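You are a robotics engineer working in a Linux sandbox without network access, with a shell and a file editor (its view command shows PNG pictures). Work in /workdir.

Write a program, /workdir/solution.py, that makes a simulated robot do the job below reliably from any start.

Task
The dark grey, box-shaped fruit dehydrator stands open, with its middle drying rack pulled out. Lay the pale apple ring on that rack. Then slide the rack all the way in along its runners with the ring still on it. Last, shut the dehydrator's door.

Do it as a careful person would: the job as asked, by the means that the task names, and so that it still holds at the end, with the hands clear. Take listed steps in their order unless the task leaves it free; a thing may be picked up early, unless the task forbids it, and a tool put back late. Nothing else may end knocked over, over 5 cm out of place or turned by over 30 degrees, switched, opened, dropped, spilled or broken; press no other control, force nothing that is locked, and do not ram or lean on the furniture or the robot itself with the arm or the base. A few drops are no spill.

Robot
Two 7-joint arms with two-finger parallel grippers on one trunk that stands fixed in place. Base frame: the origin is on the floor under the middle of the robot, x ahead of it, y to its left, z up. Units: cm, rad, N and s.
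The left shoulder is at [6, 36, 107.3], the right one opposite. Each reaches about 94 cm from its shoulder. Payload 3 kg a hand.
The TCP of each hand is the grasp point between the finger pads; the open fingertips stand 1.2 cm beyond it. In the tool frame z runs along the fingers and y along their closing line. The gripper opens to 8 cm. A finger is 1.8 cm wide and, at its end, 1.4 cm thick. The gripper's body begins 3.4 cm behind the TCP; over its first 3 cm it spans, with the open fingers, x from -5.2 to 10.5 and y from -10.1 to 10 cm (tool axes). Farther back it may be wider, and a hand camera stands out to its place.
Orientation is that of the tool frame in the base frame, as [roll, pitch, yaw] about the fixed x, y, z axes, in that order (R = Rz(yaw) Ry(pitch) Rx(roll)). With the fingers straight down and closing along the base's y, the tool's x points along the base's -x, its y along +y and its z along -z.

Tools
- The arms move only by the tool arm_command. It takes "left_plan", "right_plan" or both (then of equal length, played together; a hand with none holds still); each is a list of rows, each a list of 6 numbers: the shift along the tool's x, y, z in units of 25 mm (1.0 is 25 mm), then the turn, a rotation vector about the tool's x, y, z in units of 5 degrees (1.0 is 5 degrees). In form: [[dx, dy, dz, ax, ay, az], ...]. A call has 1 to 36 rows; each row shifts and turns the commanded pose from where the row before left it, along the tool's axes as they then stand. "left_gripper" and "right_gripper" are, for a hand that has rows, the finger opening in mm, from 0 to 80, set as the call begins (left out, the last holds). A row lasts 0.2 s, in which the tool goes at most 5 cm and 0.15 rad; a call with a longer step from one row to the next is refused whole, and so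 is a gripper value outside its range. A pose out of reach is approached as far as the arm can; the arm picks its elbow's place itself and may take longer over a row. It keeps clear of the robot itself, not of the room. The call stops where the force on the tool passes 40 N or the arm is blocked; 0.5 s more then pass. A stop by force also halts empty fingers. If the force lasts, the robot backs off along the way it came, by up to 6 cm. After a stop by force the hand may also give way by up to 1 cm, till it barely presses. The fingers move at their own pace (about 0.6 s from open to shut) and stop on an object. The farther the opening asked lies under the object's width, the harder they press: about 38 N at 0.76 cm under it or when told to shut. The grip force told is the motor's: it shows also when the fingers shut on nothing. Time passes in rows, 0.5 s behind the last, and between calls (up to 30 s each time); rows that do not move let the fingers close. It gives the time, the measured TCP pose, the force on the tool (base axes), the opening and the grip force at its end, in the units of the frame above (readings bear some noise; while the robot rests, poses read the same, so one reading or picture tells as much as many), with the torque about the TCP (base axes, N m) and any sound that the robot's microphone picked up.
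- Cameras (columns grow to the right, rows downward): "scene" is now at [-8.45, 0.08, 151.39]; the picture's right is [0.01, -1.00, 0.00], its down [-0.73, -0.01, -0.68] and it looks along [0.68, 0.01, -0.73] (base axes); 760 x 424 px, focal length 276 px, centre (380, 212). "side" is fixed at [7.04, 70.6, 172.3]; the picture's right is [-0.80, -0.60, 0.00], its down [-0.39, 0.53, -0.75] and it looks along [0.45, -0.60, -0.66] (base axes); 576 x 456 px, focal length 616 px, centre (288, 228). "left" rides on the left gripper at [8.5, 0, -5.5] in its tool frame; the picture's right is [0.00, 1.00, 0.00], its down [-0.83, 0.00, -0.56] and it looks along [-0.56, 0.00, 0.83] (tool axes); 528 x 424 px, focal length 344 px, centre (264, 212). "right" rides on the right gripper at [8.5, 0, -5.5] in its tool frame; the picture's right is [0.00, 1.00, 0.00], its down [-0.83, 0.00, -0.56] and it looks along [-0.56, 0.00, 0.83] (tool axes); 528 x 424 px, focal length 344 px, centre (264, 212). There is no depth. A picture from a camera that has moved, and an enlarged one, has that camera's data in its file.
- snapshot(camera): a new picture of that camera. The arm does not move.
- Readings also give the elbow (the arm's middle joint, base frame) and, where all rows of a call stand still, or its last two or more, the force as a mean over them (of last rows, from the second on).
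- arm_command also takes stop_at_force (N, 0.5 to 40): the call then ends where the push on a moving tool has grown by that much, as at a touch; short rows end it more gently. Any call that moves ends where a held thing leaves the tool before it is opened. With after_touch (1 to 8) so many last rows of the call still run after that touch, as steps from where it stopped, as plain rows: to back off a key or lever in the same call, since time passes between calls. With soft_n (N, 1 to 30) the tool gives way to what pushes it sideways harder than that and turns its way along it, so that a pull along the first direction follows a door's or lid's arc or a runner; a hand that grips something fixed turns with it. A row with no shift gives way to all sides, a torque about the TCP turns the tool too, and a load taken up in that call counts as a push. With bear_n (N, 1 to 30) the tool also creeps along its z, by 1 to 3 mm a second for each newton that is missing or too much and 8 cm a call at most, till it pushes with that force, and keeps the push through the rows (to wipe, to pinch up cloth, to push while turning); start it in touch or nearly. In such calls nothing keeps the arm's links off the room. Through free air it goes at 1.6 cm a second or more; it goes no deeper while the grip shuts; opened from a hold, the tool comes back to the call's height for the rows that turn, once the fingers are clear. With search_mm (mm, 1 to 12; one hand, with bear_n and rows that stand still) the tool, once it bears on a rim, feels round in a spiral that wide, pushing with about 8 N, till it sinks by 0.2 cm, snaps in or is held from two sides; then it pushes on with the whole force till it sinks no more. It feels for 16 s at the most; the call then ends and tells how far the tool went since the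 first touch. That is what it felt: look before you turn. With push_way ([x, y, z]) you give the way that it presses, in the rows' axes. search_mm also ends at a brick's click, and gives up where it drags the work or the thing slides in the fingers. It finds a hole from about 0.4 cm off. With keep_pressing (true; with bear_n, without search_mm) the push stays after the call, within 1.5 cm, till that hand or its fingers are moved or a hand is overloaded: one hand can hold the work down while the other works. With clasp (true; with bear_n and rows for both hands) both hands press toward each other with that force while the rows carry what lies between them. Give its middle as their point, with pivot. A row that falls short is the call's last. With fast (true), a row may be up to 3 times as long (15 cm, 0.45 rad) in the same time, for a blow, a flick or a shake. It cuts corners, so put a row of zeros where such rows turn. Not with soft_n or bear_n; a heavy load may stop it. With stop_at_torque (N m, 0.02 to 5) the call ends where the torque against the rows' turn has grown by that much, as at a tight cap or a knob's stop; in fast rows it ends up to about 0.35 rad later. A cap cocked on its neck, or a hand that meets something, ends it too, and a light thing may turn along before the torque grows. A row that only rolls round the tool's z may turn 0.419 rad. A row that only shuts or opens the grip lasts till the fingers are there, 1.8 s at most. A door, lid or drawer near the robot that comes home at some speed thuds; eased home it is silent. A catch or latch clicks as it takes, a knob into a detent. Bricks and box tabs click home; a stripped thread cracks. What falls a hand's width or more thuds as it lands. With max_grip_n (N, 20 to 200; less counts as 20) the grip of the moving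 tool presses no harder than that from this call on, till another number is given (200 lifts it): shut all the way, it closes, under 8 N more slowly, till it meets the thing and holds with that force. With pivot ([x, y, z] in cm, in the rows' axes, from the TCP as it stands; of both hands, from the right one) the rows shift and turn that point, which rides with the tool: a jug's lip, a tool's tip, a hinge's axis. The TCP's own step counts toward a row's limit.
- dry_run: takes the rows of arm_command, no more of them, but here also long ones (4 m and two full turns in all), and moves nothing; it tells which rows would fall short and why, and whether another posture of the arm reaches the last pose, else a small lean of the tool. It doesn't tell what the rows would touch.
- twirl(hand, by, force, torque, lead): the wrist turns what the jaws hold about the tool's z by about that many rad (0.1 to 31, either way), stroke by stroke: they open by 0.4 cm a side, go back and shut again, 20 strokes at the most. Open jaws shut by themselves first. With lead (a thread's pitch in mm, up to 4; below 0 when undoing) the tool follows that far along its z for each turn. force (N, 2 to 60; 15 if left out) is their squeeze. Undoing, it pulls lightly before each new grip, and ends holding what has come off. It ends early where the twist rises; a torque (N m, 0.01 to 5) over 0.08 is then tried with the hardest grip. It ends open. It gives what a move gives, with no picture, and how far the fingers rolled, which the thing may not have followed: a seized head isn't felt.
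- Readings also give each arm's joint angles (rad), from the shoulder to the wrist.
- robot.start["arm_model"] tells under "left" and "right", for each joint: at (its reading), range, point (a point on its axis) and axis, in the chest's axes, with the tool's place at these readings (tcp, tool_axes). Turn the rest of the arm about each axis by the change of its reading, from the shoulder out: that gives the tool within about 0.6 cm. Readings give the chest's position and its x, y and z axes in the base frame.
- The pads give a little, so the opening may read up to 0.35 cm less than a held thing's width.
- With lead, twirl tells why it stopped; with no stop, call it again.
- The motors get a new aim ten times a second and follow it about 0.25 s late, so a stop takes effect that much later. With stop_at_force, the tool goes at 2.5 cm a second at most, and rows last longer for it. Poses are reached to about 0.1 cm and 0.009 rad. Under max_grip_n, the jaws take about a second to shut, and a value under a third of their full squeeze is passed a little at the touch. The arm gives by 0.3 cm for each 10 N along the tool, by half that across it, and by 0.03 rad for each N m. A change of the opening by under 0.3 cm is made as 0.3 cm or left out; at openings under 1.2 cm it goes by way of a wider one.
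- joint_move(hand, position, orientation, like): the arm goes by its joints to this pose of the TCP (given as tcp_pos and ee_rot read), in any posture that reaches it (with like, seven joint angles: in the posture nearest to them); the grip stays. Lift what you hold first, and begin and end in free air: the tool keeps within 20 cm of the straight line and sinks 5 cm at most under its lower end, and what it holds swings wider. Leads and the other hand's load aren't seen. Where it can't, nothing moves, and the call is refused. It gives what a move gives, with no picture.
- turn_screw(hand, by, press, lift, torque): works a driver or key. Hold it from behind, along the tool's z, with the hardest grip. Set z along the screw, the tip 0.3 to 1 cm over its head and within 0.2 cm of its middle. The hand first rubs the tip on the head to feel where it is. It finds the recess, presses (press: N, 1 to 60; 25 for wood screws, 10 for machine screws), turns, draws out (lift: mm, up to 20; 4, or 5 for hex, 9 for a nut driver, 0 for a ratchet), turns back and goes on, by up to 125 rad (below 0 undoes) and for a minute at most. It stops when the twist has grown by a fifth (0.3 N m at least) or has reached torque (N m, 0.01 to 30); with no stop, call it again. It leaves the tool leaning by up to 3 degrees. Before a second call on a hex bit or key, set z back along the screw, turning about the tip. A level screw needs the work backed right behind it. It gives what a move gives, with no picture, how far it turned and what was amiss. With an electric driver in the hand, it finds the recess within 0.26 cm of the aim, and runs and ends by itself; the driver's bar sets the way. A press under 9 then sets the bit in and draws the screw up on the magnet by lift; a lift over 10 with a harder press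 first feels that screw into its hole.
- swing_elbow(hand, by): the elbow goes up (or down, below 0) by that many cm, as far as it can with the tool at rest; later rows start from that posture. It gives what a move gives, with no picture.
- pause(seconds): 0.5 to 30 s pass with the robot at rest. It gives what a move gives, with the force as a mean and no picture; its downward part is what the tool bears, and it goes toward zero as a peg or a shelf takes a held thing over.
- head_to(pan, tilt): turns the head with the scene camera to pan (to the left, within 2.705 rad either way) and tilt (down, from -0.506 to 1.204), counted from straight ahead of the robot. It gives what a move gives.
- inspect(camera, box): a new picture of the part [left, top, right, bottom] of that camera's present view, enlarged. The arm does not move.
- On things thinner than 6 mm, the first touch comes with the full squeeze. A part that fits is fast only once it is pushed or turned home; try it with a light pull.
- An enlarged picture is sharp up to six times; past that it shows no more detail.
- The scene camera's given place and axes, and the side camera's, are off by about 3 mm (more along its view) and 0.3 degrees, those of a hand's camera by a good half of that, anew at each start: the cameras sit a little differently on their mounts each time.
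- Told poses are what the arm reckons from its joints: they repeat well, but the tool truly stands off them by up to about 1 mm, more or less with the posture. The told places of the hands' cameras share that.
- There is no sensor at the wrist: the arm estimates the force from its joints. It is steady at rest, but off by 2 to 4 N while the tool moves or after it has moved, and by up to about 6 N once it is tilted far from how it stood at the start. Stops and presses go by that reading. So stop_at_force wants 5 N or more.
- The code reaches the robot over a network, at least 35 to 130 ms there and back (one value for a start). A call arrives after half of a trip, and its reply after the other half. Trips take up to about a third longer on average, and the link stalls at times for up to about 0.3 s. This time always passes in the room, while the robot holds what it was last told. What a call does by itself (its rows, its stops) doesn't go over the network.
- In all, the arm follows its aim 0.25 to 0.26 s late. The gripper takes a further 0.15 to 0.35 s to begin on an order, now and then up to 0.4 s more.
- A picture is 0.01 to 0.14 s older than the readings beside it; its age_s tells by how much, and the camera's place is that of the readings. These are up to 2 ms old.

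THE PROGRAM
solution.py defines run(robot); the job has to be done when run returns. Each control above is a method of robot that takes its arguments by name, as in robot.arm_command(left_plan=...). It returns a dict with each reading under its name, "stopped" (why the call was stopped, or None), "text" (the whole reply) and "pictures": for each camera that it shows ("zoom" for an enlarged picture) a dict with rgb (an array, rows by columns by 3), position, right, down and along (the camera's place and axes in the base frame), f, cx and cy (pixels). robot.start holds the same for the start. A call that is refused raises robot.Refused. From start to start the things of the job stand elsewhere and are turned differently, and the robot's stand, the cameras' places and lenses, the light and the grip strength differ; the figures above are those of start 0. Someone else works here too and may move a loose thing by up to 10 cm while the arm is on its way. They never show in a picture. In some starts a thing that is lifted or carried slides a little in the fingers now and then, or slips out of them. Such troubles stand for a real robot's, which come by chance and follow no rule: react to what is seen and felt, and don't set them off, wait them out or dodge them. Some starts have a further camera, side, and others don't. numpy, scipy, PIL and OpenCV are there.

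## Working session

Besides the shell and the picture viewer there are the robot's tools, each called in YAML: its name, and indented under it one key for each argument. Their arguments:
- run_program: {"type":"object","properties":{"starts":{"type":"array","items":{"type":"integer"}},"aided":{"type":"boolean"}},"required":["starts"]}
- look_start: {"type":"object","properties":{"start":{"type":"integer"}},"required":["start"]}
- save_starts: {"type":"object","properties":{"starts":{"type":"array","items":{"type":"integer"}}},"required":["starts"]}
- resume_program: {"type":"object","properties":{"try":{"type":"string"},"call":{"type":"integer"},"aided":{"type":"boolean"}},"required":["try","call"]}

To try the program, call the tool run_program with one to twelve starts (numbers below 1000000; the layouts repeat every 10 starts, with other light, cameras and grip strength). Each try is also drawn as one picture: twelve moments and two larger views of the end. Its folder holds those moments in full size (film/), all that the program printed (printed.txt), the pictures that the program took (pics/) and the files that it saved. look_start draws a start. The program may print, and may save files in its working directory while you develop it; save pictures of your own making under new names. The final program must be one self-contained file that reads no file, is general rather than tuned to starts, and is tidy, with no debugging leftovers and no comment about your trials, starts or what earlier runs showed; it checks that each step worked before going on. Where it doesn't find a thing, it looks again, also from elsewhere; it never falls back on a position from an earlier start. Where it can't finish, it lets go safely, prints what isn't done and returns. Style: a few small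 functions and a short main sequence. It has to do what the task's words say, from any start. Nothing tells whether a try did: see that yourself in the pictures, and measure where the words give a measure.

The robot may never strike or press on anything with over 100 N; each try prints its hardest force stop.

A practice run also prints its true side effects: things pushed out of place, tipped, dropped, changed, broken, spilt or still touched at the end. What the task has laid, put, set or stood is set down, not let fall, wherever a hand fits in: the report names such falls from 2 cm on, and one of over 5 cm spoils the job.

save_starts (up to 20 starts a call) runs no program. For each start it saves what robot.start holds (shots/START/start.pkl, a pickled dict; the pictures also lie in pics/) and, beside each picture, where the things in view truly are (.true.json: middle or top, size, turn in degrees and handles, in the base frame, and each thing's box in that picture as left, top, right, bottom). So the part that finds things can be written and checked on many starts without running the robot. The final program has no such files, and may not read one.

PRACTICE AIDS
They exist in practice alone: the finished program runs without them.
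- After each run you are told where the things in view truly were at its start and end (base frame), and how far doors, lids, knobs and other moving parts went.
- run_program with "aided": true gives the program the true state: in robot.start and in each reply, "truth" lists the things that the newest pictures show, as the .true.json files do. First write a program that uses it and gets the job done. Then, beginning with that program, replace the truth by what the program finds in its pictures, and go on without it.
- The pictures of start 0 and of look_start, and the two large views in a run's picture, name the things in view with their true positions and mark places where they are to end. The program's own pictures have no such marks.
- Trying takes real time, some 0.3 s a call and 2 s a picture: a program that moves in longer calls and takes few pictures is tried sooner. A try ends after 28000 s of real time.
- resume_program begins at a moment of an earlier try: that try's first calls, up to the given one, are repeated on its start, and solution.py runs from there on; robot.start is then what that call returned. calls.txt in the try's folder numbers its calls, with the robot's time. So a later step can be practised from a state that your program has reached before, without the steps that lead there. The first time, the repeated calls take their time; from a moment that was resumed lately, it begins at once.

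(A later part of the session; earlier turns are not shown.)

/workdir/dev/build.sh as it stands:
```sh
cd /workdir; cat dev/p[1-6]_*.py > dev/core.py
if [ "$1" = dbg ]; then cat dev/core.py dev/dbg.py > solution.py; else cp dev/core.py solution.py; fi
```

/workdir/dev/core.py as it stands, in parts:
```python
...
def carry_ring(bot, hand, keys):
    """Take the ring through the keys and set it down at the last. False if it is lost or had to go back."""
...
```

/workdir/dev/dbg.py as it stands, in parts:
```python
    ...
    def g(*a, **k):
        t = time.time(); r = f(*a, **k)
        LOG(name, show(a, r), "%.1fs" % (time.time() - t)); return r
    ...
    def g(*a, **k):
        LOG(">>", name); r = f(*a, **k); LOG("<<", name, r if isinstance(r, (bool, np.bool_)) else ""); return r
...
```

run_program:
  starts: [1,2,3,5,6,8,14]
  aided: true

```text
start 1: the program ran to its end; ended at 302 s after 81 calls; force stops 0; side effects: none; picture: runs/014_start1/film.png
truly, at the start (base frame, cm): apple ring middle [77.0, 25.8, 87.7], turned 180.0 degrees; middle drying tray top [70.0, -25.0, 96.4], turned -180.0 degrees; middle drying tray middle [71.3, -25.0, 96.2], slid to 18.0 (shut 0.0, open 20.0); dehydrator door middle [58.9, -5.5, 98.0], turned to 110.0 degrees (shut 0.0, open 110.0); dehydrator dial middle [72.4, -34.0, 113.2], turned to 0.0 degrees (shut 0.0, open 150.0)
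truly, at the end (base frame, cm): apple ring middle [81.3, -21.4, 96.7], turned -137.0 degrees; middle drying tray top [88.0, -25.0, 96.4], turned -180.0 degrees; middle drying tray middle [89.3, -25.0, 96.2], slid to 0.0 (shut 0.0, open 20.0); dehydrator door middle [74.3, -25.2, 98.0], turned to 0.0 degrees (shut 0.0, open 110.0)
truly, parts that move: middle drying tray slides from 0 (shut) to 200 (open) mm: 180 at the start, -0 to 180 on the way, 0 at the end; dehydrator door turns from 0 (shut) to 110 (open) degrees: 110 at the start, 0 to 110 on the way, 0 at the end; dehydrator dial turns from 0 (shut) to 150 (open) degrees: 0 at the start, 0 to 0 on the way, 0 at the end; steriliser thermostat turns from 0 (shut) to 160 (open) degrees: 0 at the start, 0 to 0 on the way, 0 at the end; top drying tray slides from 0 (shut) to 200 (open) mm: 0 at the start, 0 to 0 on the way, 0 at the end; bottom drying tray slides from 0 (shut) to 200 (open) mm: 0 at the start, 0 to 0 on the way, 0 at the end

start 2: the program ran to its end; ended at 305 s after 83 calls; force stops 0; side effects: none; picture: runs/014_start2/film.png
truly, at the start (base frame, cm): apple ring middle [62.0, 52.0, 87.7], turned 180.0 degrees; middle drying tray top [55.0, 0.0, 96.4], turned 180.0 degrees; middle drying tray middle [56.3, 0.0, 96.2], slid to 18.0 (shut 0.0, open 20.0); dehydrator door middle [44.0, 19.5, 98.0], turned to 110.0 degrees (shut 0.0, open 110.0); dehydrator dial middle [57.4, -9.0, 113.2], turned to 0.0 degrees (shut 0.0, open 150.0); fruit dehydrator middle [75.2, 0.0, 101.5], turned -90.0 degrees; top drying tray middle [74.3, 0.0, 103.2], slid to 0.0 (shut 0.0, open 20.0); bottom drying tray middle [74.3, 0.0, 89.2], slid to 0.0 (shut 0.0, open 20.0);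 apple ring board middle [62.0, 55.0, 86.7], turned 180.0 degrees
truly, at the end (base frame, cm): apple ring middle [66.7, 1.6, 96.7], turned -130.0 degrees; middle drying tray top [73.0, 0.0, 96.4], turned 180.0 degrees; middle drying tray middle [74.3, 0.0, 96.2], slid to 0.0 (shut 0.0, open 20.0); dehydrator door middle [59.3, -0.2, 98.0], turned to 0.0 degrees (shut 0.0, open 110.0)
truly, parts that move: middle drying tray slides from 0 (shut) to 200 (open) mm: 180 at the start, -0 to 180 on the way, 0 at the end; dehydrator door turns from 0 (shut) to 110 (open) degrees: 110 at the start, 0 to 110 on the way, 0 at the end; dehydrator dial turns from 0 (shut) to 150 (open) degrees: 0 at the start, 0 to 0 on the way, 0 at the end; top drying tray slides from 0 (shut) to 200 (open) mm: 0 at the start, 0 to 0 on the way, 0 at the end; bottom drying tray slides from 0 (shut) to 200 (open) mm: 0 at the start, 0 to 0 on the way, 0 at the end; steriliser thermostat turns from 0 (shut) to 160 (open) degrees: 0 at the start, 0 to 0 on the way, 0 at the end

start 3: the program ran to its end; ended at 292 s after 80 calls; force stops 0; side effects: none; picture: runs/014_start3/film.png
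truly, at the start (base frame, cm): apple ring middle [62.0, 35.9, 87.7], turned 180.0 degrees; middle drying tray top [55.0, 0.0, 96.4], turned 180.0 degrees; middle drying tray middle [56.3, 0.0, 96.2], slid to 18.0 (shut 0.0, open 20.0); dehydrator door middle [44.0, 19.5, 98.0], turned to 110.0 degrees (shut 0.0, open 110.0); dehydrator dial middle [57.4, -9.0, 113.2], turned to 0.0 degrees (shut 0.0, open 150.0); fruit dehydrator middle [75.2, 0.0, 101.5], turned -90.0 degrees; top drying tray middle [74.3, 0.0, 103.2], slid to 0.0 (shut 0.0, open 20.0); apple ring board middle [62.0, 38.9, 86.7], turned 180.0 degrees
truly, at the end (base frame, cm): apple ring middle [66.7, -0.3, 96.7], turned -100.0 degrees; middle drying tray top [73.0, 0.0, 96.4], turned 180.0 degrees; middle drying tray middle [74.3, 0.0, 96.2], slid to 0.0 (shut 0.0, open 20.0); dehydrator door middle [59.3, -0.2, 98.0], turned to 0.0 degrees (shut 0.0, open 110.0)
truly, parts that move: middle drying tray slides from 0 (shut) to 200 (open) mm: 180 at the start, -0 to 180 on the way, 0 at the end; dehydrator door turns from 0 (shut) to 110 (open) degrees: 110 at the start, 0 to 110 on the way, 0 at the end; dehydrator dial turns from 0 (shut) to 150 (open) degrees: 0 at the start, 0 to 0 on the way, 0 at the end; top drying tray slides from 0 (shut) to 200 (open) mm: 0 at the start, 0 to 0 on the way, 0 at the end; bottom drying tray slides from 0 (shut) to 200 (open) mm: 0 at the start, 0 to 0 on the way, 0 at the end

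start 5: the program ran to its end; ended at 337 s after 90 calls; force stops 0; side effects: none; picture: runs/014_start5/film.png
truly, at the start (base frame, cm): apple ring middle [62.0, 41.1, 87.7], turned 180.0 degrees; middle drying tray top [55.0, 10.0, 96.4], turned 180.0 degrees; middle drying tray middle [56.3, 10.0, 96.2], slid to 18.0 (shut 0.0, open 20.0); dehydrator door middle [44.0, 29.5, 98.0], turned to 110.0 degrees (shut 0.0, open 110.0); dehydrator dial middle [57.4, 1.0, 113.2], turned to 0.0 degrees (shut 0.0, open 150.0); top drying tray middle [74.3, 10.0, 103.2], slid to 0.0 (shut 0.0, open 20.0); fruit dehydrator middle [75.3, 10.0, 101.5], turned -90.0 degrees; apple ring board middle [62.0, 44.1, 86.7], turned 180.0 degrees; bottom drying tray middle [74.3, 10.0, 89.2], slid to 0.0 (shut 0.0, open 20.0)
truly, at the end (base frame, cm): apple ring middle [66.1, 9.6, 96.7], turned -76.0 degrees; middle drying tray middle [74.3, 10.0, 96.2], slid to 0.0 (shut 0.0, open 20.0); dehydrator door middle [59.3, 9.8, 98.0], turned to 0.0 degrees (shut 0.0, open 110.0)
truly, parts that move: middle drying tray slides from 0 (shut) to 200 (open) mm: 180 at the start, -0 to 180 on the way, 0 at the end; dehydrator door turns from 0 (shut) to 110 (open) degrees: 110 at the start, 0 to 110 on the way, 0 at the end; dehydrator dial turns from 0 (shut) to 150 (open) degrees: 0 at the start, 0 to 0 on the way, 0 at the end; top drying tray slides from 0 (shut) to 200 (open) mm: 0 at the start, 0 to 0 on the way, 0 at the end; bottom drying tray slides from 0 (shut) to 200 (open) mm: 0 at the start, 0 to 0 on the way, 0 at the end

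start 6: the program ran to its end; ended at 267 s after 59 calls; force stops 0; side effects: apple ring was dropped, not set down; picture: runs/014_start6/film.png
truly, at the start (base frame, cm): apple ring middle [47.3, 47.4, 87.7], turned -135.0 degrees; middle drying tray top [67.2, 17.7, 96.4], turned -135.0 degrees; middle drying tray middle [68.1, 18.6, 96.2], slid to 18.0 (shut 0.0, open 20.0); dehydrator door middle [45.6, 23.6, 98.0], turned to 110.0 degrees (shut 0.0, open 110.0); dehydrator dial middle [75.2, 13.0, 113.2], turned to 0.0 degrees (shut 0.0, open 150.0); apple ring board middle [45.2, 49.6, 86.7], turned -135.0 degrees
truly, at the end (base frame, cm): apple ring middle [81.5, 32.9, 96.7], turned -41.0 degrees; middle drying tray middle [80.8, 31.3, 96.2], slid to 0.0 (shut 0.0, open 20.0); dehydrator door middle [70.3, 20.5, 98.0], turned to 0.0 degrees (shut 0.0, open 110.0)
truly, parts that move: middle drying tray slides from 0 (shut) to 200 (open) mm: 180 at the start, -0 to 180.2 on the way, 0 at the end; dehydrator door turns from 0 (shut) to 110 (open) degrees: 110 at the start, 0 to 110 on the way, 0 at the end; dehydrator dial turns from 0 (shut) to 150 (open) degrees: 0 at the start, 0 to 0 on the way, 0 at the end; top drying tray slides from 0 (shut) to 200 (open) mm: 0 at the start, 0 to 0 on the way, 0 at the end; bottom drying tray slides from 0 (shut) to 200 (open) mm: 0 at the start, 0 to 0 on the way, 0 at the end
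The apple ring slipped onto the rack and could not be laid anew

start 8: the program ran to its end; ended at 365 s after 89 calls; force stops 0; side effects: none; picture: runs/014_start8/film.png
truly, at the start (base frame, cm): apple ring middle [47.4, 50.3, 87.7], turned -135.0 degrees; middle drying tray top [67.2, 10.6, 96.4], turned -135.0 degrees; middle drying tray middle [68.1, 11.5, 96.2], slid to 18.0 (shut 0.0, open 20.0); dehydrator door middle [45.6, 16.6, 98.0], turned to 110.0 degrees (shut 0.0, open 110.0); fruit dehydrator middle [81.5, 24.9, 101.5], turned -45.0 degrees; top drying tray middle [80.8, 24.2, 103.2], slid to 0.0 (shut 0.0, open 20.0); dehydrator dial middle [75.2, 5.9, 113.2], turned to 0.0 degrees (shut 0.0, open 150.0); apple ring board middle [45.3, 52.4, 86.7], turned -135.0 degrees; bottom drying tray middle [80.8, 24.2, 89.2], slid to 0.0 (shut 0.0, open 20.0); tongs middle [56.6, 65.7, 87.5], turned -45.0 degrees
truly, at the end (base frame, cm): apple ring middle [73.8, 19.7, 96.7], turned -70.0 degrees; middle drying tray top [79.9, 23.3, 96.4], turned -135.0 degrees; middle drying tray middle [80.8, 24.2, 96.2], slid to 0.0 (shut 0.0, open 20.0); dehydrator door middle [70.3, 13.5, 98.0], turned to 0.0 degrees (shut 0.0, open 110.0); steriliser lid middle [19.8, 86.3, 115.0], turned -45.0 degrees
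truly, parts that move: middle drying tray slides from 0 (shut) to 200 (open) mm: 180 at the start, -0 to 180 on the way, 0 at the end; dehydrator door turns from 0 (shut) to 110 (open) degrees: 110 at the start, -0 to 110 on the way, 0 at the end; top drying tray slides from 0 (shut) to 200 (open) mm: 0 at the start, 0 to 0 on the way, 0 at the end; dehydrator dial turns from 0 (shut) to 150 (open) degrees: 0 at the start, 0 to 0 on the way, 0 at the end; bottom drying tray slides from 0 (shut) to 200 (open) mm: 0 at the start, 0 to 0 on the way, 0 at the end; steriliser thermostat turns from 0 (shut) to 160 (open) degrees: 0 at the start, 0 to 0 on the way, 0 at the end

start 14: the program ran to its end; ended at 302 s after 76 calls; force stops 0; side effects: apple ring was dropped, not set down; picture: runs/014_start14/film.png
truly, at the start (base frame, cm): apple ring middle [62.0, 42.9, 87.7], turned 180.0 degrees; middle drying tray top [55.0, -5.0, 96.4], turned -180.0 degrees; middle drying tray middle [56.3, -5.0, 96.2], slid to 18.0 (shut 0.0, open 20.0); dehydrator door middle [43.9, 14.5, 98.0], turned to 110.0 degrees (shut 0.0, open 110.0); dehydrator dial middle [57.4, -14.0, 113.2], turned to 0.0 degrees (shut 0.0, open 150.0); fruit dehydrator middle [75.2, -5.0, 101.5], turned -90.0 degrees; top drying tray middle [74.3, -5.0, 103.2], slid to 0.0 (shut 0.0, open 20.0); apple ring board middle [62.0, 45.9, 86.7], turned 180.0 degrees; bottom drying tray middle [74.3, -5.0, 89.2], slid to 0.0 (shut 0.0, open 20.0); preserving jar middle [85.0, -45.0, 93.0], turned -180.0 degrees; tongs middle [86.5, 41.4, 87.5], turned -90.0 degrees
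truly, at the end (base frame, cm): apple ring middle [69.4, 0.0, 96.7], turned 146.0 degrees; middle drying tray middle [74.3, -5.0, 96.2], slid to 0.0 (shut 0.0, open 20.0); dehydrator door middle [59.3, -5.2, 98.0], turned to 0.0 degrees (shut 0.0, open 110.0)
truly, parts that move: middle drying tray slides from 0 (shut) to 200 (open) mm: 180 at the start, -0 to 180.1 on the way, 0 at the end; dehydrator door turns from 0 (shut) to 110 (open) degrees: 110 at the start, 0 to 110 on the way, 0 at the end; dehydrator dial turns from 0 (shut) to 150 (open) degrees: 0 at the start, 0 to 0 on the way, 0 at the end; top drying tray slides from 0 (shut) to 200 (open) mm: 0 at the start, 0 to 0 on the way, 0 at the end; bottom drying tray slides from 0 (shut) to 200 (open) mm: 0 at the start, 0 to 0 on the way, 0 at the end; steriliser thermostat turns from 0 (shut) to 160 (open) degrees: 0 at the start, 0 to 0 on the way, 0 at the end
The apple ring slipped onto the rack and could not be laid anew
```

```bash
cd /workdir && sh dev/build.sh dbg && cat > dev/sm.py <<'EOF'
import re,sys,glob
for d in sorted(glob.glob(f'runs/{sys.argv[1]}_*'),key=lambda s:int(s.split('start')[1])):
    t=open(d+'/log.txt').read()
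    sv=[float(x) for x in re.findall(r'float64\(([\d.]+)\)\) [\d.]+s\n<< survey',t)]
    first=[float(x) for x in re.findall(r'float64\(([\d.]+)\)',t.split('>> survey')[0])]
    gaps=[re.findall(r'gap ([\d.]+)',s) for s in re.findall(r'>> carry_ring(.*?)<< carry_ring',t,re.S)]
    print(d[9:],'head',max(first),'sv',min(sv) if sv else None,len(re.findall('fit_dryer',t))-len(first)-len(sv),'none',t.count('find_ring None'),'close',t.count('>> close_in'),'grip',t.count('>> grip'),
      'gap',[(g[0],g[-1]) for g in gaps],'rack',[round(float(x),1) for x in re.findall(r'on_rack ([\d.]+)',t)],'push',t.count('>> push'),t.count('>> swing'),t.count('>> press'),' '.join(re.findall(r'heard: (\w+)',t)),'40N'*('limit at' in t))
EOF
```

```text
(no output)
```

run_program:
  starts: [32,33,34,35,36,37,38,39,40,41,45,49]

```text
start 32: the program ran to its end; ended at 252 s after 67 calls; force stops 0; side effects: none; picture: runs/015_start32/film.png
truly, at the start (base frame, cm): apple ring middle [62.0, 52.0, 87.7], turned 180.0 degrees; middle drying tray top [55.0, 0.0, 96.4], turned 180.0 degrees; middle drying tray middle [56.3, 0.0, 96.2], slid to 18.0 (shut 0.0, open 20.0); dehydrator door middle [44.0, 19.5, 98.0], turned to 110.0 degrees (shut 0.0, open 110.0); dehydrator dial middle [57.4, -9.0, 113.2], turned to 0.0 degrees (shut 0.0, open 150.0); fruit dehydrator middle [75.2, 0.0, 101.5], turned -90.0 degrees; top drying tray middle [74.3, 0.0, 103.2], slid to 0.0 (shut 0.0, open 20.0); apple ring board middle [62.0, 55.0, 86.7], turned 180.0 degrees
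truly, at the end (base frame, cm): apple ring middle [66.8, 0.5, 96.7], turned 142.0 degrees; middle drying tray top [73.0, 0.0, 96.4], turned 180.0 degrees; middle drying tray middle [74.3, 0.0, 96.2], slid to 0.0 (shut 0.0, open 20.0); dehydrator door middle [59.3, -0.2, 98.0], turned to 0.0 degrees (shut 0.0, open 110.0)
truly, parts that move: middle drying tray slides from 0 (shut) to 200 (open) mm: 180 at the start, -0 to 180 on the way, 0 at the end; dehydrator door turns from 0 (shut) to 110 (open) degrees: 110 at the start, 0 to 110 on the way, 0 at the end; dehydrator dial turns from 0 (shut) to 150 (open) degrees: 0 at the start, 0 to 0 on the way, 0 at the end; top drying tray slides from 0 (shut) to 200 (open) mm: 0 at the start, 0 to 0 on the way, 0 at the end; steriliser thermostat turns from 0 (shut) to 160 (open) degrees: 0 at the start, 0 to 0 on the way, 0 at the end; bottom drying tray slides from 0 (shut) to 200 (open) mm: 0 at the start, 0 to 0 on the way, 0 at the end

start 33: the program ran to its end; ended at 225 s after 58 calls; force stops 0; side effects: none; picture: runs/015_start33/film.png
truly, at the start (base frame, cm): apple ring middle [62.0, 35.9, 87.7], turned 180.0 degrees; middle drying tray top [55.0, 0.0, 96.4], turned 180.0 degrees; middle drying tray middle [56.3, 0.0, 96.2], slid to 18.0 (shut 0.0, open 20.0); dehydrator door middle [44.0, 19.5, 98.0], turned to 110.0 degrees (shut 0.0, open 110.0); dehydrator dial middle [57.4, -9.0, 113.2], turned to 0.0 degrees (shut 0.0, open 150.0); apple ring board middle [62.0, 38.9, 86.7], turned 180.0 degrees; fruit dehydrator middle [75.2, 0.0, 101.5], turned -90.0 degrees; top drying tray middle [74.3, 0.0, 103.2], slid to 0.0 (shut 0.0, open 20.0); tongs middle [86.5,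 46.4, 87.5], turned -90.0 degrees
truly, at the end (base frame, cm): apple ring middle [66.1, 0.4, 96.7], turned 139.0 degrees; middle drying tray top [73.0, 0.0, 96.4], turned 180.0 degrees; middle drying tray middle [74.3, 0.0, 96.2], slid to 0.0 (shut 0.0, open 20.0); dehydrator door middle [59.3, -0.2, 98.0], turned to 0.0 degrees (shut 0.0, open 110.0)
truly, parts that move: middle drying tray slides from 0 (shut) to 200 (open) mm: 180 at the start, -0 to 180 on the way, 0 at the end; dehydrator door turns from 0 (shut) to 110 (open) degrees: 110 at the start, 0 to 110 on the way, 0 at the end; dehydrator dial turns from 0 (shut) to 150 (open) degrees: 0 at the start, 0 to 0 on the way, 0 at the end; top drying tray slides from 0 (shut) to 200 (open) mm: 0 at the start, 0 to 0 on the way, 0 at the end; bottom drying tray slides from 0 (shut) to 200 (open) mm: 0 at the start, 0 to 0 on the way, 0 at the end

start 34: the program ran to its end; ended at 305 s after 84 calls; force stops 0; side effects: none; picture: runs/015_start34/film.png
truly, at the start (base frame, cm): apple ring middle [62.0, 42.9, 87.7], turned 180.0 degrees; middle drying tray top [55.0, -5.0, 96.4], turned 180.0 degrees; middle drying tray middle [56.3, -5.0, 96.2], slid to 18.0 (shut 0.0, open 20.0); dehydrator door middle [43.9, 14.5, 98.0], turned to 110.0 degrees (shut 0.0, open 110.0); dehydrator dial middle [57.4, -14.0, 113.2], turned to 0.0 degrees (shut 0.0, open 150.0); fruit dehydrator middle [75.2, -5.0, 101.5], turned -90.0 degrees; top drying tray middle [74.3, -5.0, 103.2], slid to 0.0 (shut 0.0, open 20.0)
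truly, at the end (base frame, cm): apple ring middle [66.4, -3.0, 96.7], turned 143.0 degrees; middle drying tray top [73.0, -5.0, 96.4], turned 180.0 degrees; middle drying tray middle [74.3, -5.0, 96.2], slid to 0.0 (shut 0.0, open 20.0); dehydrator door middle [59.3, -5.2, 98.0], turned to 0.0 degrees (shut 0.0, open 110.0)
truly, parts that move: middle drying tray slides from 0 (shut) to 200 (open) mm: 180 at the start, -0 to 180 on the way, 0 at the end; dehydrator door turns from 0 (shut) to 110 (open) degrees: 110 at the start, 0 to 110 on the way, 0 at the end; dehydrator dial turns from 0 (shut) to 150 (open) degrees: 0 at the start, 0 to 0 on the way, 0 at the end; top drying tray slides from 0 (shut) to 200 (open) mm: 0 at the start, 0 to 0 on the way, 0 at the end; steriliser thermostat turns from 0 (shut) to 160 (open) degrees: 0 at the start, 0 to 0 on the way, 0 at the end; bottom drying tray slides from 0 (shut) to 200 (open) mm: 0 at the start, 0 to 0 on the way, 0 at the end

start 35: the program ran to its end; ended at 248 s after 64 calls; force stops 0; side effects: none; picture: runs/015_start35/film.png
truly, at the start (base frame, cm): apple ring middle [62.0, 41.1, 87.7], turned 180.0 degrees; middle drying tray top [55.0, 10.0, 96.4], turned 180.0 degrees; middle drying tray middle [56.3, 10.0, 96.2], slid to 18.0 (shut 0.0, open 20.0); dehydrator door middle [44.0, 29.5, 98.0], turned to 110.0 degrees (shut 0.0, open 110.0); dehydrator dial middle [57.4, 1.0, 113.2], turned to 0.0 degrees (shut 0.0, open 150.0); apple ring board middle [62.0, 44.1, 86.7], turned 180.0 degrees; fruit dehydrator middle [75.3, 10.0, 101.5], turned -90.0 degrees; top drying tray middle [74.3, 10.0, 103.2], slid to 0.0 (shut 0.0, open 20.0)
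truly, at the end (base frame, cm): apple ring middle [66.3, 10.8, 96.7], turned -176.0 degrees; middle drying tray middle [74.3, 10.0, 96.2], slid to 0.0 (shut 0.0, open 20.0); dehydrator door middle [59.3, 9.8, 98.0], turned to 0.0 degrees (shut 0.0, open 110.0)
truly, parts that move: middle drying tray slides from 0 (shut) to 200 (open) mm: 180 at the start, -0 to 180 on the way, 0 at the end; dehydrator door turns from 0 (shut) to 110 (open) degrees: 110 at the start, 0 to 110 on the way, 0 at the end; dehydrator dial turns from 0 (shut) to 150 (open) degrees: 0 at the start, 0 to 0 on the way, 0 at the end; top drying tray slides from 0 (shut) to 200 (open) mm: 0 at the start, 0 to 0 on the way, 0 at the end; bottom drying tray slides from 0 (shut) to 200 (open) mm: 0 at the start, 0 to 0 on the way, 0 at the end

start 36: the program ran to its end; ended at 230 s after 58 calls; force stops 0; side effects: none; picture: runs/015_start36/film.png
truly, at the start (base frame, cm): apple ring middle [47.3, 47.4, 87.7], turned -135.0 degrees; middle drying tray top [67.2, 17.7, 96.4], turned -135.0 degrees; middle drying tray middle [68.1, 18.6, 96.2], slid to 18.0 (shut 0.0, open 20.0); dehydrator door middle [45.6, 23.6, 98.0], turned to 110.0 degrees (shut 0.0, open 110.0); dehydrator dial middle [75.2, 13.0, 113.2], turned to 0.0 degrees (shut 0.0, open 150.0); apple ring board middle [45.2, 49.6, 86.7], turned -135.0 degrees; fruit dehydrator middle [81.5, 32.0, 101.5], turned -45.0 degrees; top drying tray middle [80.8, 31.3, 103.2], slid to 0.0 (shut 0.0, open 20.0)
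truly, at the end (base frame, cm): apple ring middle [75.3, 25.6, 96.7], turned -131.0 degrees; middle drying tray top [79.9, 30.4, 96.4], turned -135.0 degrees; middle drying tray middle [80.8, 31.3, 96.2], slid to 0.0 (shut 0.0, open 20.0); dehydrator door middle [70.3, 20.5, 98.0], turned to 0.0 degrees (shut 0.0, open 110.0)
truly, parts that move: middle drying tray slides from 0 (shut) to 200 (open) mm: 180 at the start, -0 to 180 on the way, 0 at the end; dehydrator door turns from 0 (shut) to 110 (open) degrees: 110 at the start, 0 to 110 on the way, 0 at the end; dehydrator dial turns from 0 (shut) to 150 (open) degrees: 0 at the start, 0 to 0 on the way, 0 at the end; top drying tray slides from 0 (shut) to 200 (open) mm: 0 at the start, 0 to 0 on the way, 0 at the end; bottom drying tray slides from 0 (shut) to 200 (open) mm: 0 at the start, 0 to 0 on the way, 0 at the end

start 37: the program ran to its end; ended at 235 s after 59 calls; force stops 0; side effects: none; picture: runs/015_start37/film.png
truly, at the start (base frame, cm): apple ring middle [62.0, 56.4, 87.7], turned 180.0 degrees; middle drying tray top [55.0, 0.0, 96.4], turned 180.0 degrees; middle drying tray middle [56.3, 0.0, 96.2], slid to 18.0 (shut 0.0, open 20.0); dehydrator door middle [44.0, 19.5, 98.0], turned to 110.0 degrees (shut 0.0, open 110.0); dehydrator dial middle [57.4, -9.0, 113.2], turned to 0.0 degrees (shut 0.0, open 150.0); fruit dehydrator middle [75.2, 0.0, 101.5], turned -90.0 degrees; top drying tray middle [74.3, 0.0, 103.2], slid to 0.0 (shut 0.0, open 20.0)
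truly, at the end (base frame, cm): apple ring middle [66.3, 2.6, 96.7], turned 147.0 degrees; middle drying tray top [73.0, 0.0, 96.4], turned 180.0 degrees; middle drying tray middle [74.3, 0.0, 96.2], slid to 0.0 (shut 0.0, open 20.0); dehydrator door middle [59.3, -0.2, 98.0], turned to 0.0 degrees (shut 0.0, open 110.0)
truly, parts that move: middle drying tray slides from 0 (shut) to 200 (open) mm: 180 at the start, -0 to 180 on the way, 0 at the end; dehydrator door turns from 0 (shut) to 110 (open) degrees: 110 at the start, 0 to 110 on the way, 0 at the end; dehydrator dial turns from 0 (shut) to 150 (open) degrees: 0 at the start, 0 to 0 on the way, 0 at the end; top drying tray slides from 0 (shut) to 200 (open) mm: 0 at the start, 0 to 0 on the way, 0 at the end; steriliser thermostat turns from 0 (shut) to 160 (open) degrees: 0 at the start, 0 to 0 on the way, 0 at the end; bottom drying tray slides from 0 (shut) to 200 (open) mm: 0 at the start, 0 to 0 on the way, 0 at the end

start 38: the program ran to its end; ended at 233 s after 58 calls; force stops 0; side effects: none; picture: runs/015_start38/film.png
truly, at the start (base frame, cm): apple ring middle [47.4, 50.3, 87.7], turned -135.0 degrees; middle drying tray top [67.2, 10.6, 96.4], turned -135.0 degrees; middle drying tray middle [68.1, 11.5, 96.2], slid to 18.0 (shut 0.0, open 20.0); dehydrator door middle [45.6, 16.6, 98.0], turned to 110.0 degrees (shut 0.0, open 110.0); dehydrator dial middle [75.2, 6.0, 113.2], turned to 0.0 degrees (shut 0.0, open 150.0); fruit dehydrator middle [81.5, 24.9, 101.5], turned -45.0 degrees; top drying tray middle [80.8, 24.3, 103.2], slid to 0.0 (shut 0.0, open 20.0); apple ring board middle [45.3, 52.4, 86.7], turned -135.0 degrees
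truly, at the end (base frame, cm): apple ring middle [74.9, 18.9, 96.7], turned 170.0 degrees; middle drying tray top [79.9, 23.4, 96.4], turned -135.0 degrees; middle drying tray middle [80.8, 24.3, 96.2], slid to 0.0 (shut 0.0, open 20.0); dehydrator door middle [70.3, 13.5, 98.0], turned to 0.0 degrees (shut 0.0, open 110.0); steriliser lid middle [19.8, 86.3, 115.0], turned -45.0 degrees
truly, parts that move: middle drying tray slides from 0 (shut) to 200 (open) mm: 180 at the start, -0 to 180 on the way, 0 at the end; dehydrator door turns from 0 (shut) to 110 (open) degrees: 110 at the start, 0 to 110 on the way, 0 at the end; dehydrator dial turns from 0 (shut) to 150 (open) degrees: 0 at the start, 0 to 0 on the way, 0 at the end; top drying tray slides from 0 (shut) to 200 (open) mm: 0 at the start, 0 to 0 on the way, 0 at the end; steriliser thermostat turns from 0 (shut) to 160 (open) degrees: 0 at the start, 0 to 0 on the way, 0 at the end; bottom drying tray slides from 0 (shut) to 200 (open) mm: 0 at the start, 0 to 0 on the way, 0 at the end

start 39: the program ran to its end; ended at 222 s after 60 calls; force stops 0; side effects: none; picture: runs/015_start39/film.png
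truly, at the start (base frame, cm): apple ring middle [84.0, 17.0, 87.7], turned 180.0 degrees; middle drying tray top [70.0, -25.0, 96.4], turned -180.0 degrees; middle drying tray middle [71.3, -25.0, 96.2], slid to 18.0 (shut 0.0, open 20.0); dehydrator door middle [58.9, -5.5, 98.0], turned to 110.0 degrees (shut 0.0, open 110.0); dehydrator dial middle [72.4, -34.0, 113.2], turned to 0.0 degrees (shut 0.0, open 150.0); top drying tray middle [89.3, -25.0, 103.2], slid to 0.0 (shut 0.0, open 20.0); fruit dehydrator middle [90.2, -25.0, 101.5], turned -90.0 degrees
truly, at the end (base frame, cm): apple ring middle [81.8, -22.8, 96.7], turned 141.0 degrees; middle drying tray top [88.0, -25.0, 96.4], turned -180.0 degrees; middle drying tray middle [89.3, -25.0, 96.2], slid to 0.0 (shut 0.0, open 20.0); dehydrator door middle [74.3, -25.2, 98.0], turned to 0.0 degrees (shut 0.0, open 110.0)
truly, parts that move: middle drying tray slides from 0 (shut) to 200 (open) mm: 180 at the start, -0 to 180 on the way, 0 at the end; dehydrator door turns from 0 (shut) to 110 (open) degrees: 110 at the start, 0 to 110 on the way, 0 at the end; dehydrator dial turns from 0 (shut) to 150 (open) degrees: 0 at the start, 0 to 0 on the way, 0 at the end; top drying tray slides from 0 (shut) to 200 (open) mm: 0 at the start, 0 to 0 on the way, 0 at the end; bottom drying tray slides from 0 (shut) to 200 (open) mm: 0 at the start, 0 to 0 on the way, 0 at the end; steriliser thermostat turns from 0 (shut) to 160 (open) degrees: 0 at the start, 0 to 0 on the way, 0 at the end

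start 40: the program ran to its end; ended at 228 s after 58 calls; force stops 0; side effects: none; picture: runs/015_start40/film.png
truly, at the start (base frame, cm): apple ring middle [62.0, 42.3, 87.7], turned 180.0 degrees; middle drying tray top [55.0, -5.0, 96.4], turned 180.0 degrees; middle drying tray middle [56.3, -5.0, 96.2], slid to 18.0 (shut 0.0, open 20.0); dehydrator door middle [43.9, 14.5, 98.0], turned to 110.0 degrees (shut 0.0, open 110.0); dehydrator dial middle [57.4, -14.0, 113.2], turned to 0.0 degrees (shut 0.0, open 150.0); fruit dehydrator middle [75.2, -5.0, 101.5], turned -90.0 degrees; top drying tray middle [74.3, -5.0, 103.2], slid to 0.0 (shut 0.0, open 20.0); apple ring board middle [62.0, 45.3, 86.7], turned 180.0 degrees; bottom drying tray middle [74.3, -5.0, 89.2], slid to 0.0 (shut 0.0, open 20.0); preserving jar middle [85.0, -45.0, 93.0], turned 180.0 degrees
truly, at the end (base frame, cm): apple ring middle [66.1, -3.9, 96.7], turned 129.0 degrees; middle drying tray top [73.0, -5.0, 96.4], turned 180.0 degrees; middle drying tray middle [74.3, -5.0, 96.2], slid to 0.0 (shut 0.0, open 20.0); dehydrator door middle [59.3, -5.2, 98.0], turned to 0.0 degrees (shut 0.0, open 110.0)
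truly, parts that move: middle drying tray slides from 0 (shut) to 200 (open) mm: 180 at the start, -0 to 180 on the way, 0 at the end; dehydrator door turns from 0 (shut) to 110 (open) degrees: 110 at the start, -0 to 110 on the way, 0 at the end; dehydrator dial turns from 0 (shut) to 150 (open) degrees: 0 at the start, 0 to 0 on the way, 0 at the end; top drying tray slides from 0 (shut) to 200 (open) mm: 0 at the start, 0 to 0 on the way, 0 at the end; bottom drying tray slides from 0 (shut) to 200 (open) mm: 0 at the start, 0 to 0 on the way, 0 at the end; steriliser thermostat turns from 0 (shut) to 160 (open) degrees: 0 at the start, 0 to 0 on the way, 0 at the end

start 41: the program ran to its end; ended at 310 s after 87 calls; force stops 0; side effects: none; picture: runs/015_start41/film.png
truly, at the start (base frame, cm): apple ring middle [77.0, 25.8, 87.7], turned 180.0 degrees; middle drying tray top [70.0, -25.0, 96.4], turned -180.0 degrees; middle drying tray middle [71.3, -25.0, 96.2], slid to 18.0 (shut 0.0, open 20.0); dehydrator door middle [58.9, -5.5, 98.0], turned to 110.0 degrees (shut 0.0, open 110.0); dehydrator dial middle [72.4, -34.0, 113.2], turned to 0.0 degrees (shut 0.0, open 150.0); apple ring board middle [77.0, 28.8, 86.7], turned 180.0 degrees
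truly, at the end (base frame, cm): apple ring middle [81.9, -21.6, 96.7], turned 93.0 degrees; middle drying tray top [88.0, -25.0, 96.4], turned -180.0 degrees; middle drying tray middle [89.3, -25.0, 96.2], slid to 0.0 (shut 0.0, open 20.0); dehydrator door middle [74.3, -25.2, 98.0], turned to 0.0 degrees (shut 0.0, open 110.0)
truly, parts that move: middle drying tray slides from 0 (shut) to 200 (open) mm: 180 at the start, -0 to 180 on the way, 0 at the end; dehydrator door turns from 0 (shut) to 110 (open) degrees: 110 at the start, 0 to 110 on the way, 0 at the end; dehydrator dial turns from 0 (shut) to 150 (open) degrees: 0 at the start, 0 to 0 on the way, 0 at the end; steriliser thermostat turns from 0 (shut) to 160 (open) degrees: 0 at the start, 0 to 0 on the way, 0 at the end; top drying tray slides from 0 (shut) to 200 (open) mm: 0 at the start, 0 to 0 on the way, 0 at the end; bottom drying tray slides from 0 (shut) to 200 (open) mm: 0 at the start, 0 to 0 on the way, 0 at the end

start 45: the program ran to its end; ended at 251 s after 64 calls; force stops 0; side effects: none; picture: runs/015_start45/film.png
truly, at the start (base frame, cm): apple ring middle [62.0, 41.1, 87.7], turned 180.0 degrees; middle drying tray top [55.0, 10.0, 96.4], turned -180.0 degrees; middle drying tray middle [56.3, 10.0, 96.2], slid to 18.0 (shut 0.0, open 20.0); dehydrator door middle [43.9, 29.5, 98.0], turned to 110.0 degrees (shut 0.0, open 110.0); dehydrator dial middle [57.4, 1.0, 113.2], turned to 0.0 degrees (shut 0.0, open 150.0); top drying tray middle [74.3, 10.0, 103.2], slid to 0.0 (shut 0.0, open 20.0); fruit dehydrator middle [75.2, 10.0, 101.5], turned -90.0 degrees; apple ring board middle [62.0, 44.1, 86.7], turned 180.0 degrees
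truly, at the end (base frame, cm): apple ring middle [66.3, 9.0, 96.7], turned -170.0 degrees; middle drying tray middle [74.3, 10.0, 96.2], slid to 0.0 (shut 0.0, open 20.0); dehydrator door middle [59.3, 9.8, 98.0], turned to 0.0 degrees (shut 0.0, open 110.0)
truly, parts that move: middle drying tray slides from 0 (shut) to 200 (open) mm: 180 at the start, -0 to 180 on the way, 0 at the end; dehydrator door turns from 0 (shut) to 110 (open) degrees: 110 at the start, 0 to 110 on the way, 0 at the end; dehydrator dial turns from 0 (shut) to 150 (open) degrees: 0 at the start, 0 to 0 on the way, 0 at the end; top drying tray slides from 0 (shut) to 200 (open) mm: 0 at the start, 0 to 0 on the way, 0 at the end; bottom drying tray slides from 0 (shut) to 200 (open) mm: 0 at the start, 0 to 0 on the way, 0 at the end

start 49: the program ran to its end; ended at 257 s after 69 calls; force stops 0; side effects: none; picture: runs/015_start49/film.png
truly, at the start (base frame, cm): apple ring middle [84.0, 17.0, 87.7], turned 180.0 degrees; middle drying tray top [70.0, -25.0, 96.4], turned 180.0 degrees; middle drying tray middle [71.3, -25.0, 96.2], slid to 18.0 (shut 0.0, open 20.0); dehydrator door middle [58.9, -5.5, 98.0], turned to 110.0 degrees (shut 0.0, open 110.0); dehydrator dial middle [72.4, -34.0, 113.2], turned to 0.0 degrees (shut 0.0, open 150.0); apple ring board middle [84.0, 20.0, 86.7], turned 180.0 degrees
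truly, at the end (base frame, cm): apple ring middle [81.3, -21.1, 96.7], turned 124.0 degrees; middle drying tray top [88.0, -25.0, 96.4], turned 180.0 degrees; middle drying tray middle [89.3, -25.0, 96.2], slid to 0.0 (shut 0.0, open 20.0); dehydrator door middle [74.2, -25.2, 98.0], turned to 0.0 degrees (shut 0.0, open 110.0)
truly, parts that move: middle drying tray slides from 0 (shut) to 200 (open) mm: 180 at the start, -0 to 180 on the way, 0 at the end; dehydrator door turns from 0 (shut) to 110 (open) degrees: 110 at the start, 0 to 110 on the way, 0 at the end; dehydrator dial turns from 0 (shut) to 150 (open) degrees: 0 at the start, 0 to 0 on the way, 0 at the end; top drying tray slides from 0 (shut) to 200 (open) mm: 0 at the start, 0 to 0 on the way, 0 at the end; bottom drying tray slides from 0 (shut) to 200 (open) mm: 0 at the start, 0 to 0 on the way, 0 at the end; steriliser thermostat turns from 0 (shut) to 160 (open) degrees: 0 at the start, 0 to 0 on the way, 0 at the end
```

```bash
cd /workdir && python3 dev/sm.py 015; wc -l solution.py dev/p*.py; cat dev/build.sh
```

```text
start32 head 0.44 sv 0.35 0 none 0 close 2 grip 1 gap [('6.15', '6.15')] rack [1.1, 0.0, 10.2, 2.9] push 1 1 1 click 
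start33 head 0.44 sv 0.35 0 none 0 close 1 grip 1 gap [('6.0', '5.82')] rack [1.2, 9.1, 3.5] push 1 1 1 click 
start34 head 0.46 sv 0.35 0 none 0 close 3 grip 2 gap [('6.27', '4.5'), ('6.01', '5.82')] rack [1.2, 0.0, 0.0, 8.0, 3.4] push 1 1 1 click 
start35 head 0.48 sv 0.35 0 none 1 close 1 grip 1 gap [('5.86', '5.86')] rack [1.1, 4.2, 4.9] push 1 1 1 thud click 
start36 head 0.31 sv 0.35 0 none 0 close 1 grip 1 gap [('5.85', '5.81')] rack [1.9, 8.0, 4.4] push 1 1 1 thud click 
start37 head 0.45 sv 0.34 0 none 0 close 1 grip 1 gap [('6.26', '6.04')] rack [1.3, 8.7, 3.2] push 1 1 1 click 
start38 head 0.31 sv 0.35 0 none 0 close 1 grip 1 gap [('6.28', '6.28')] rack [1.3, 7.9, 4.1] push 1 1 1 thud click 
start39 head 0.38 sv 0.34 0 none 0 close 1 grip 1 gap [('5.98', '5.85')] rack [1.1, 5.8, 2.7] push 1 1 1 thud click 
start40 head 0.46 sv 0.39 0 none 0 close 1 grip 1 gap [('6.27', '6.23')] rack [1.1, 10.5, 3.8] push 1 1 1 click 
start41 head 0.36 sv 0.34 0 none 1 close 3 grip 2 gap [('6.28', '5.15'), ('5.93', '5.8')] rack [1.2, 1.3, 0.0, 5.5, 2.9] push 1 1 1 thud click 
start45 head 0.49 sv 0.32 0 none 1 close 1 grip 1 gap [('5.98', '5.98')] rack [1.3, 5.2, 4.6] push 1 1 1 thud click 
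start49 head 0.36 sv 0.36 0 none 1 close 2 grip 1 gap [('6.26', '6.23')] rack [1.2, 0.0, 4.8, 4.1] push 1 1 1 click 
  822 solution.py
  131 dev/p1_head.py
  100 dev/p2_dryer.py
   59 dev/p3_ring.py
  127 dev/p4_arm.py
   96 dev/p5_bot.py
  264 dev/p6_steps.py
 1599 total
cd /workdir; cat dev/p[1-6]_*.py > dev/core.py
if [ "$1" = dbg ]; then cat dev/core.py dev/dbg.py > solution.py; else cp dev/core.py solution.py; fi
```

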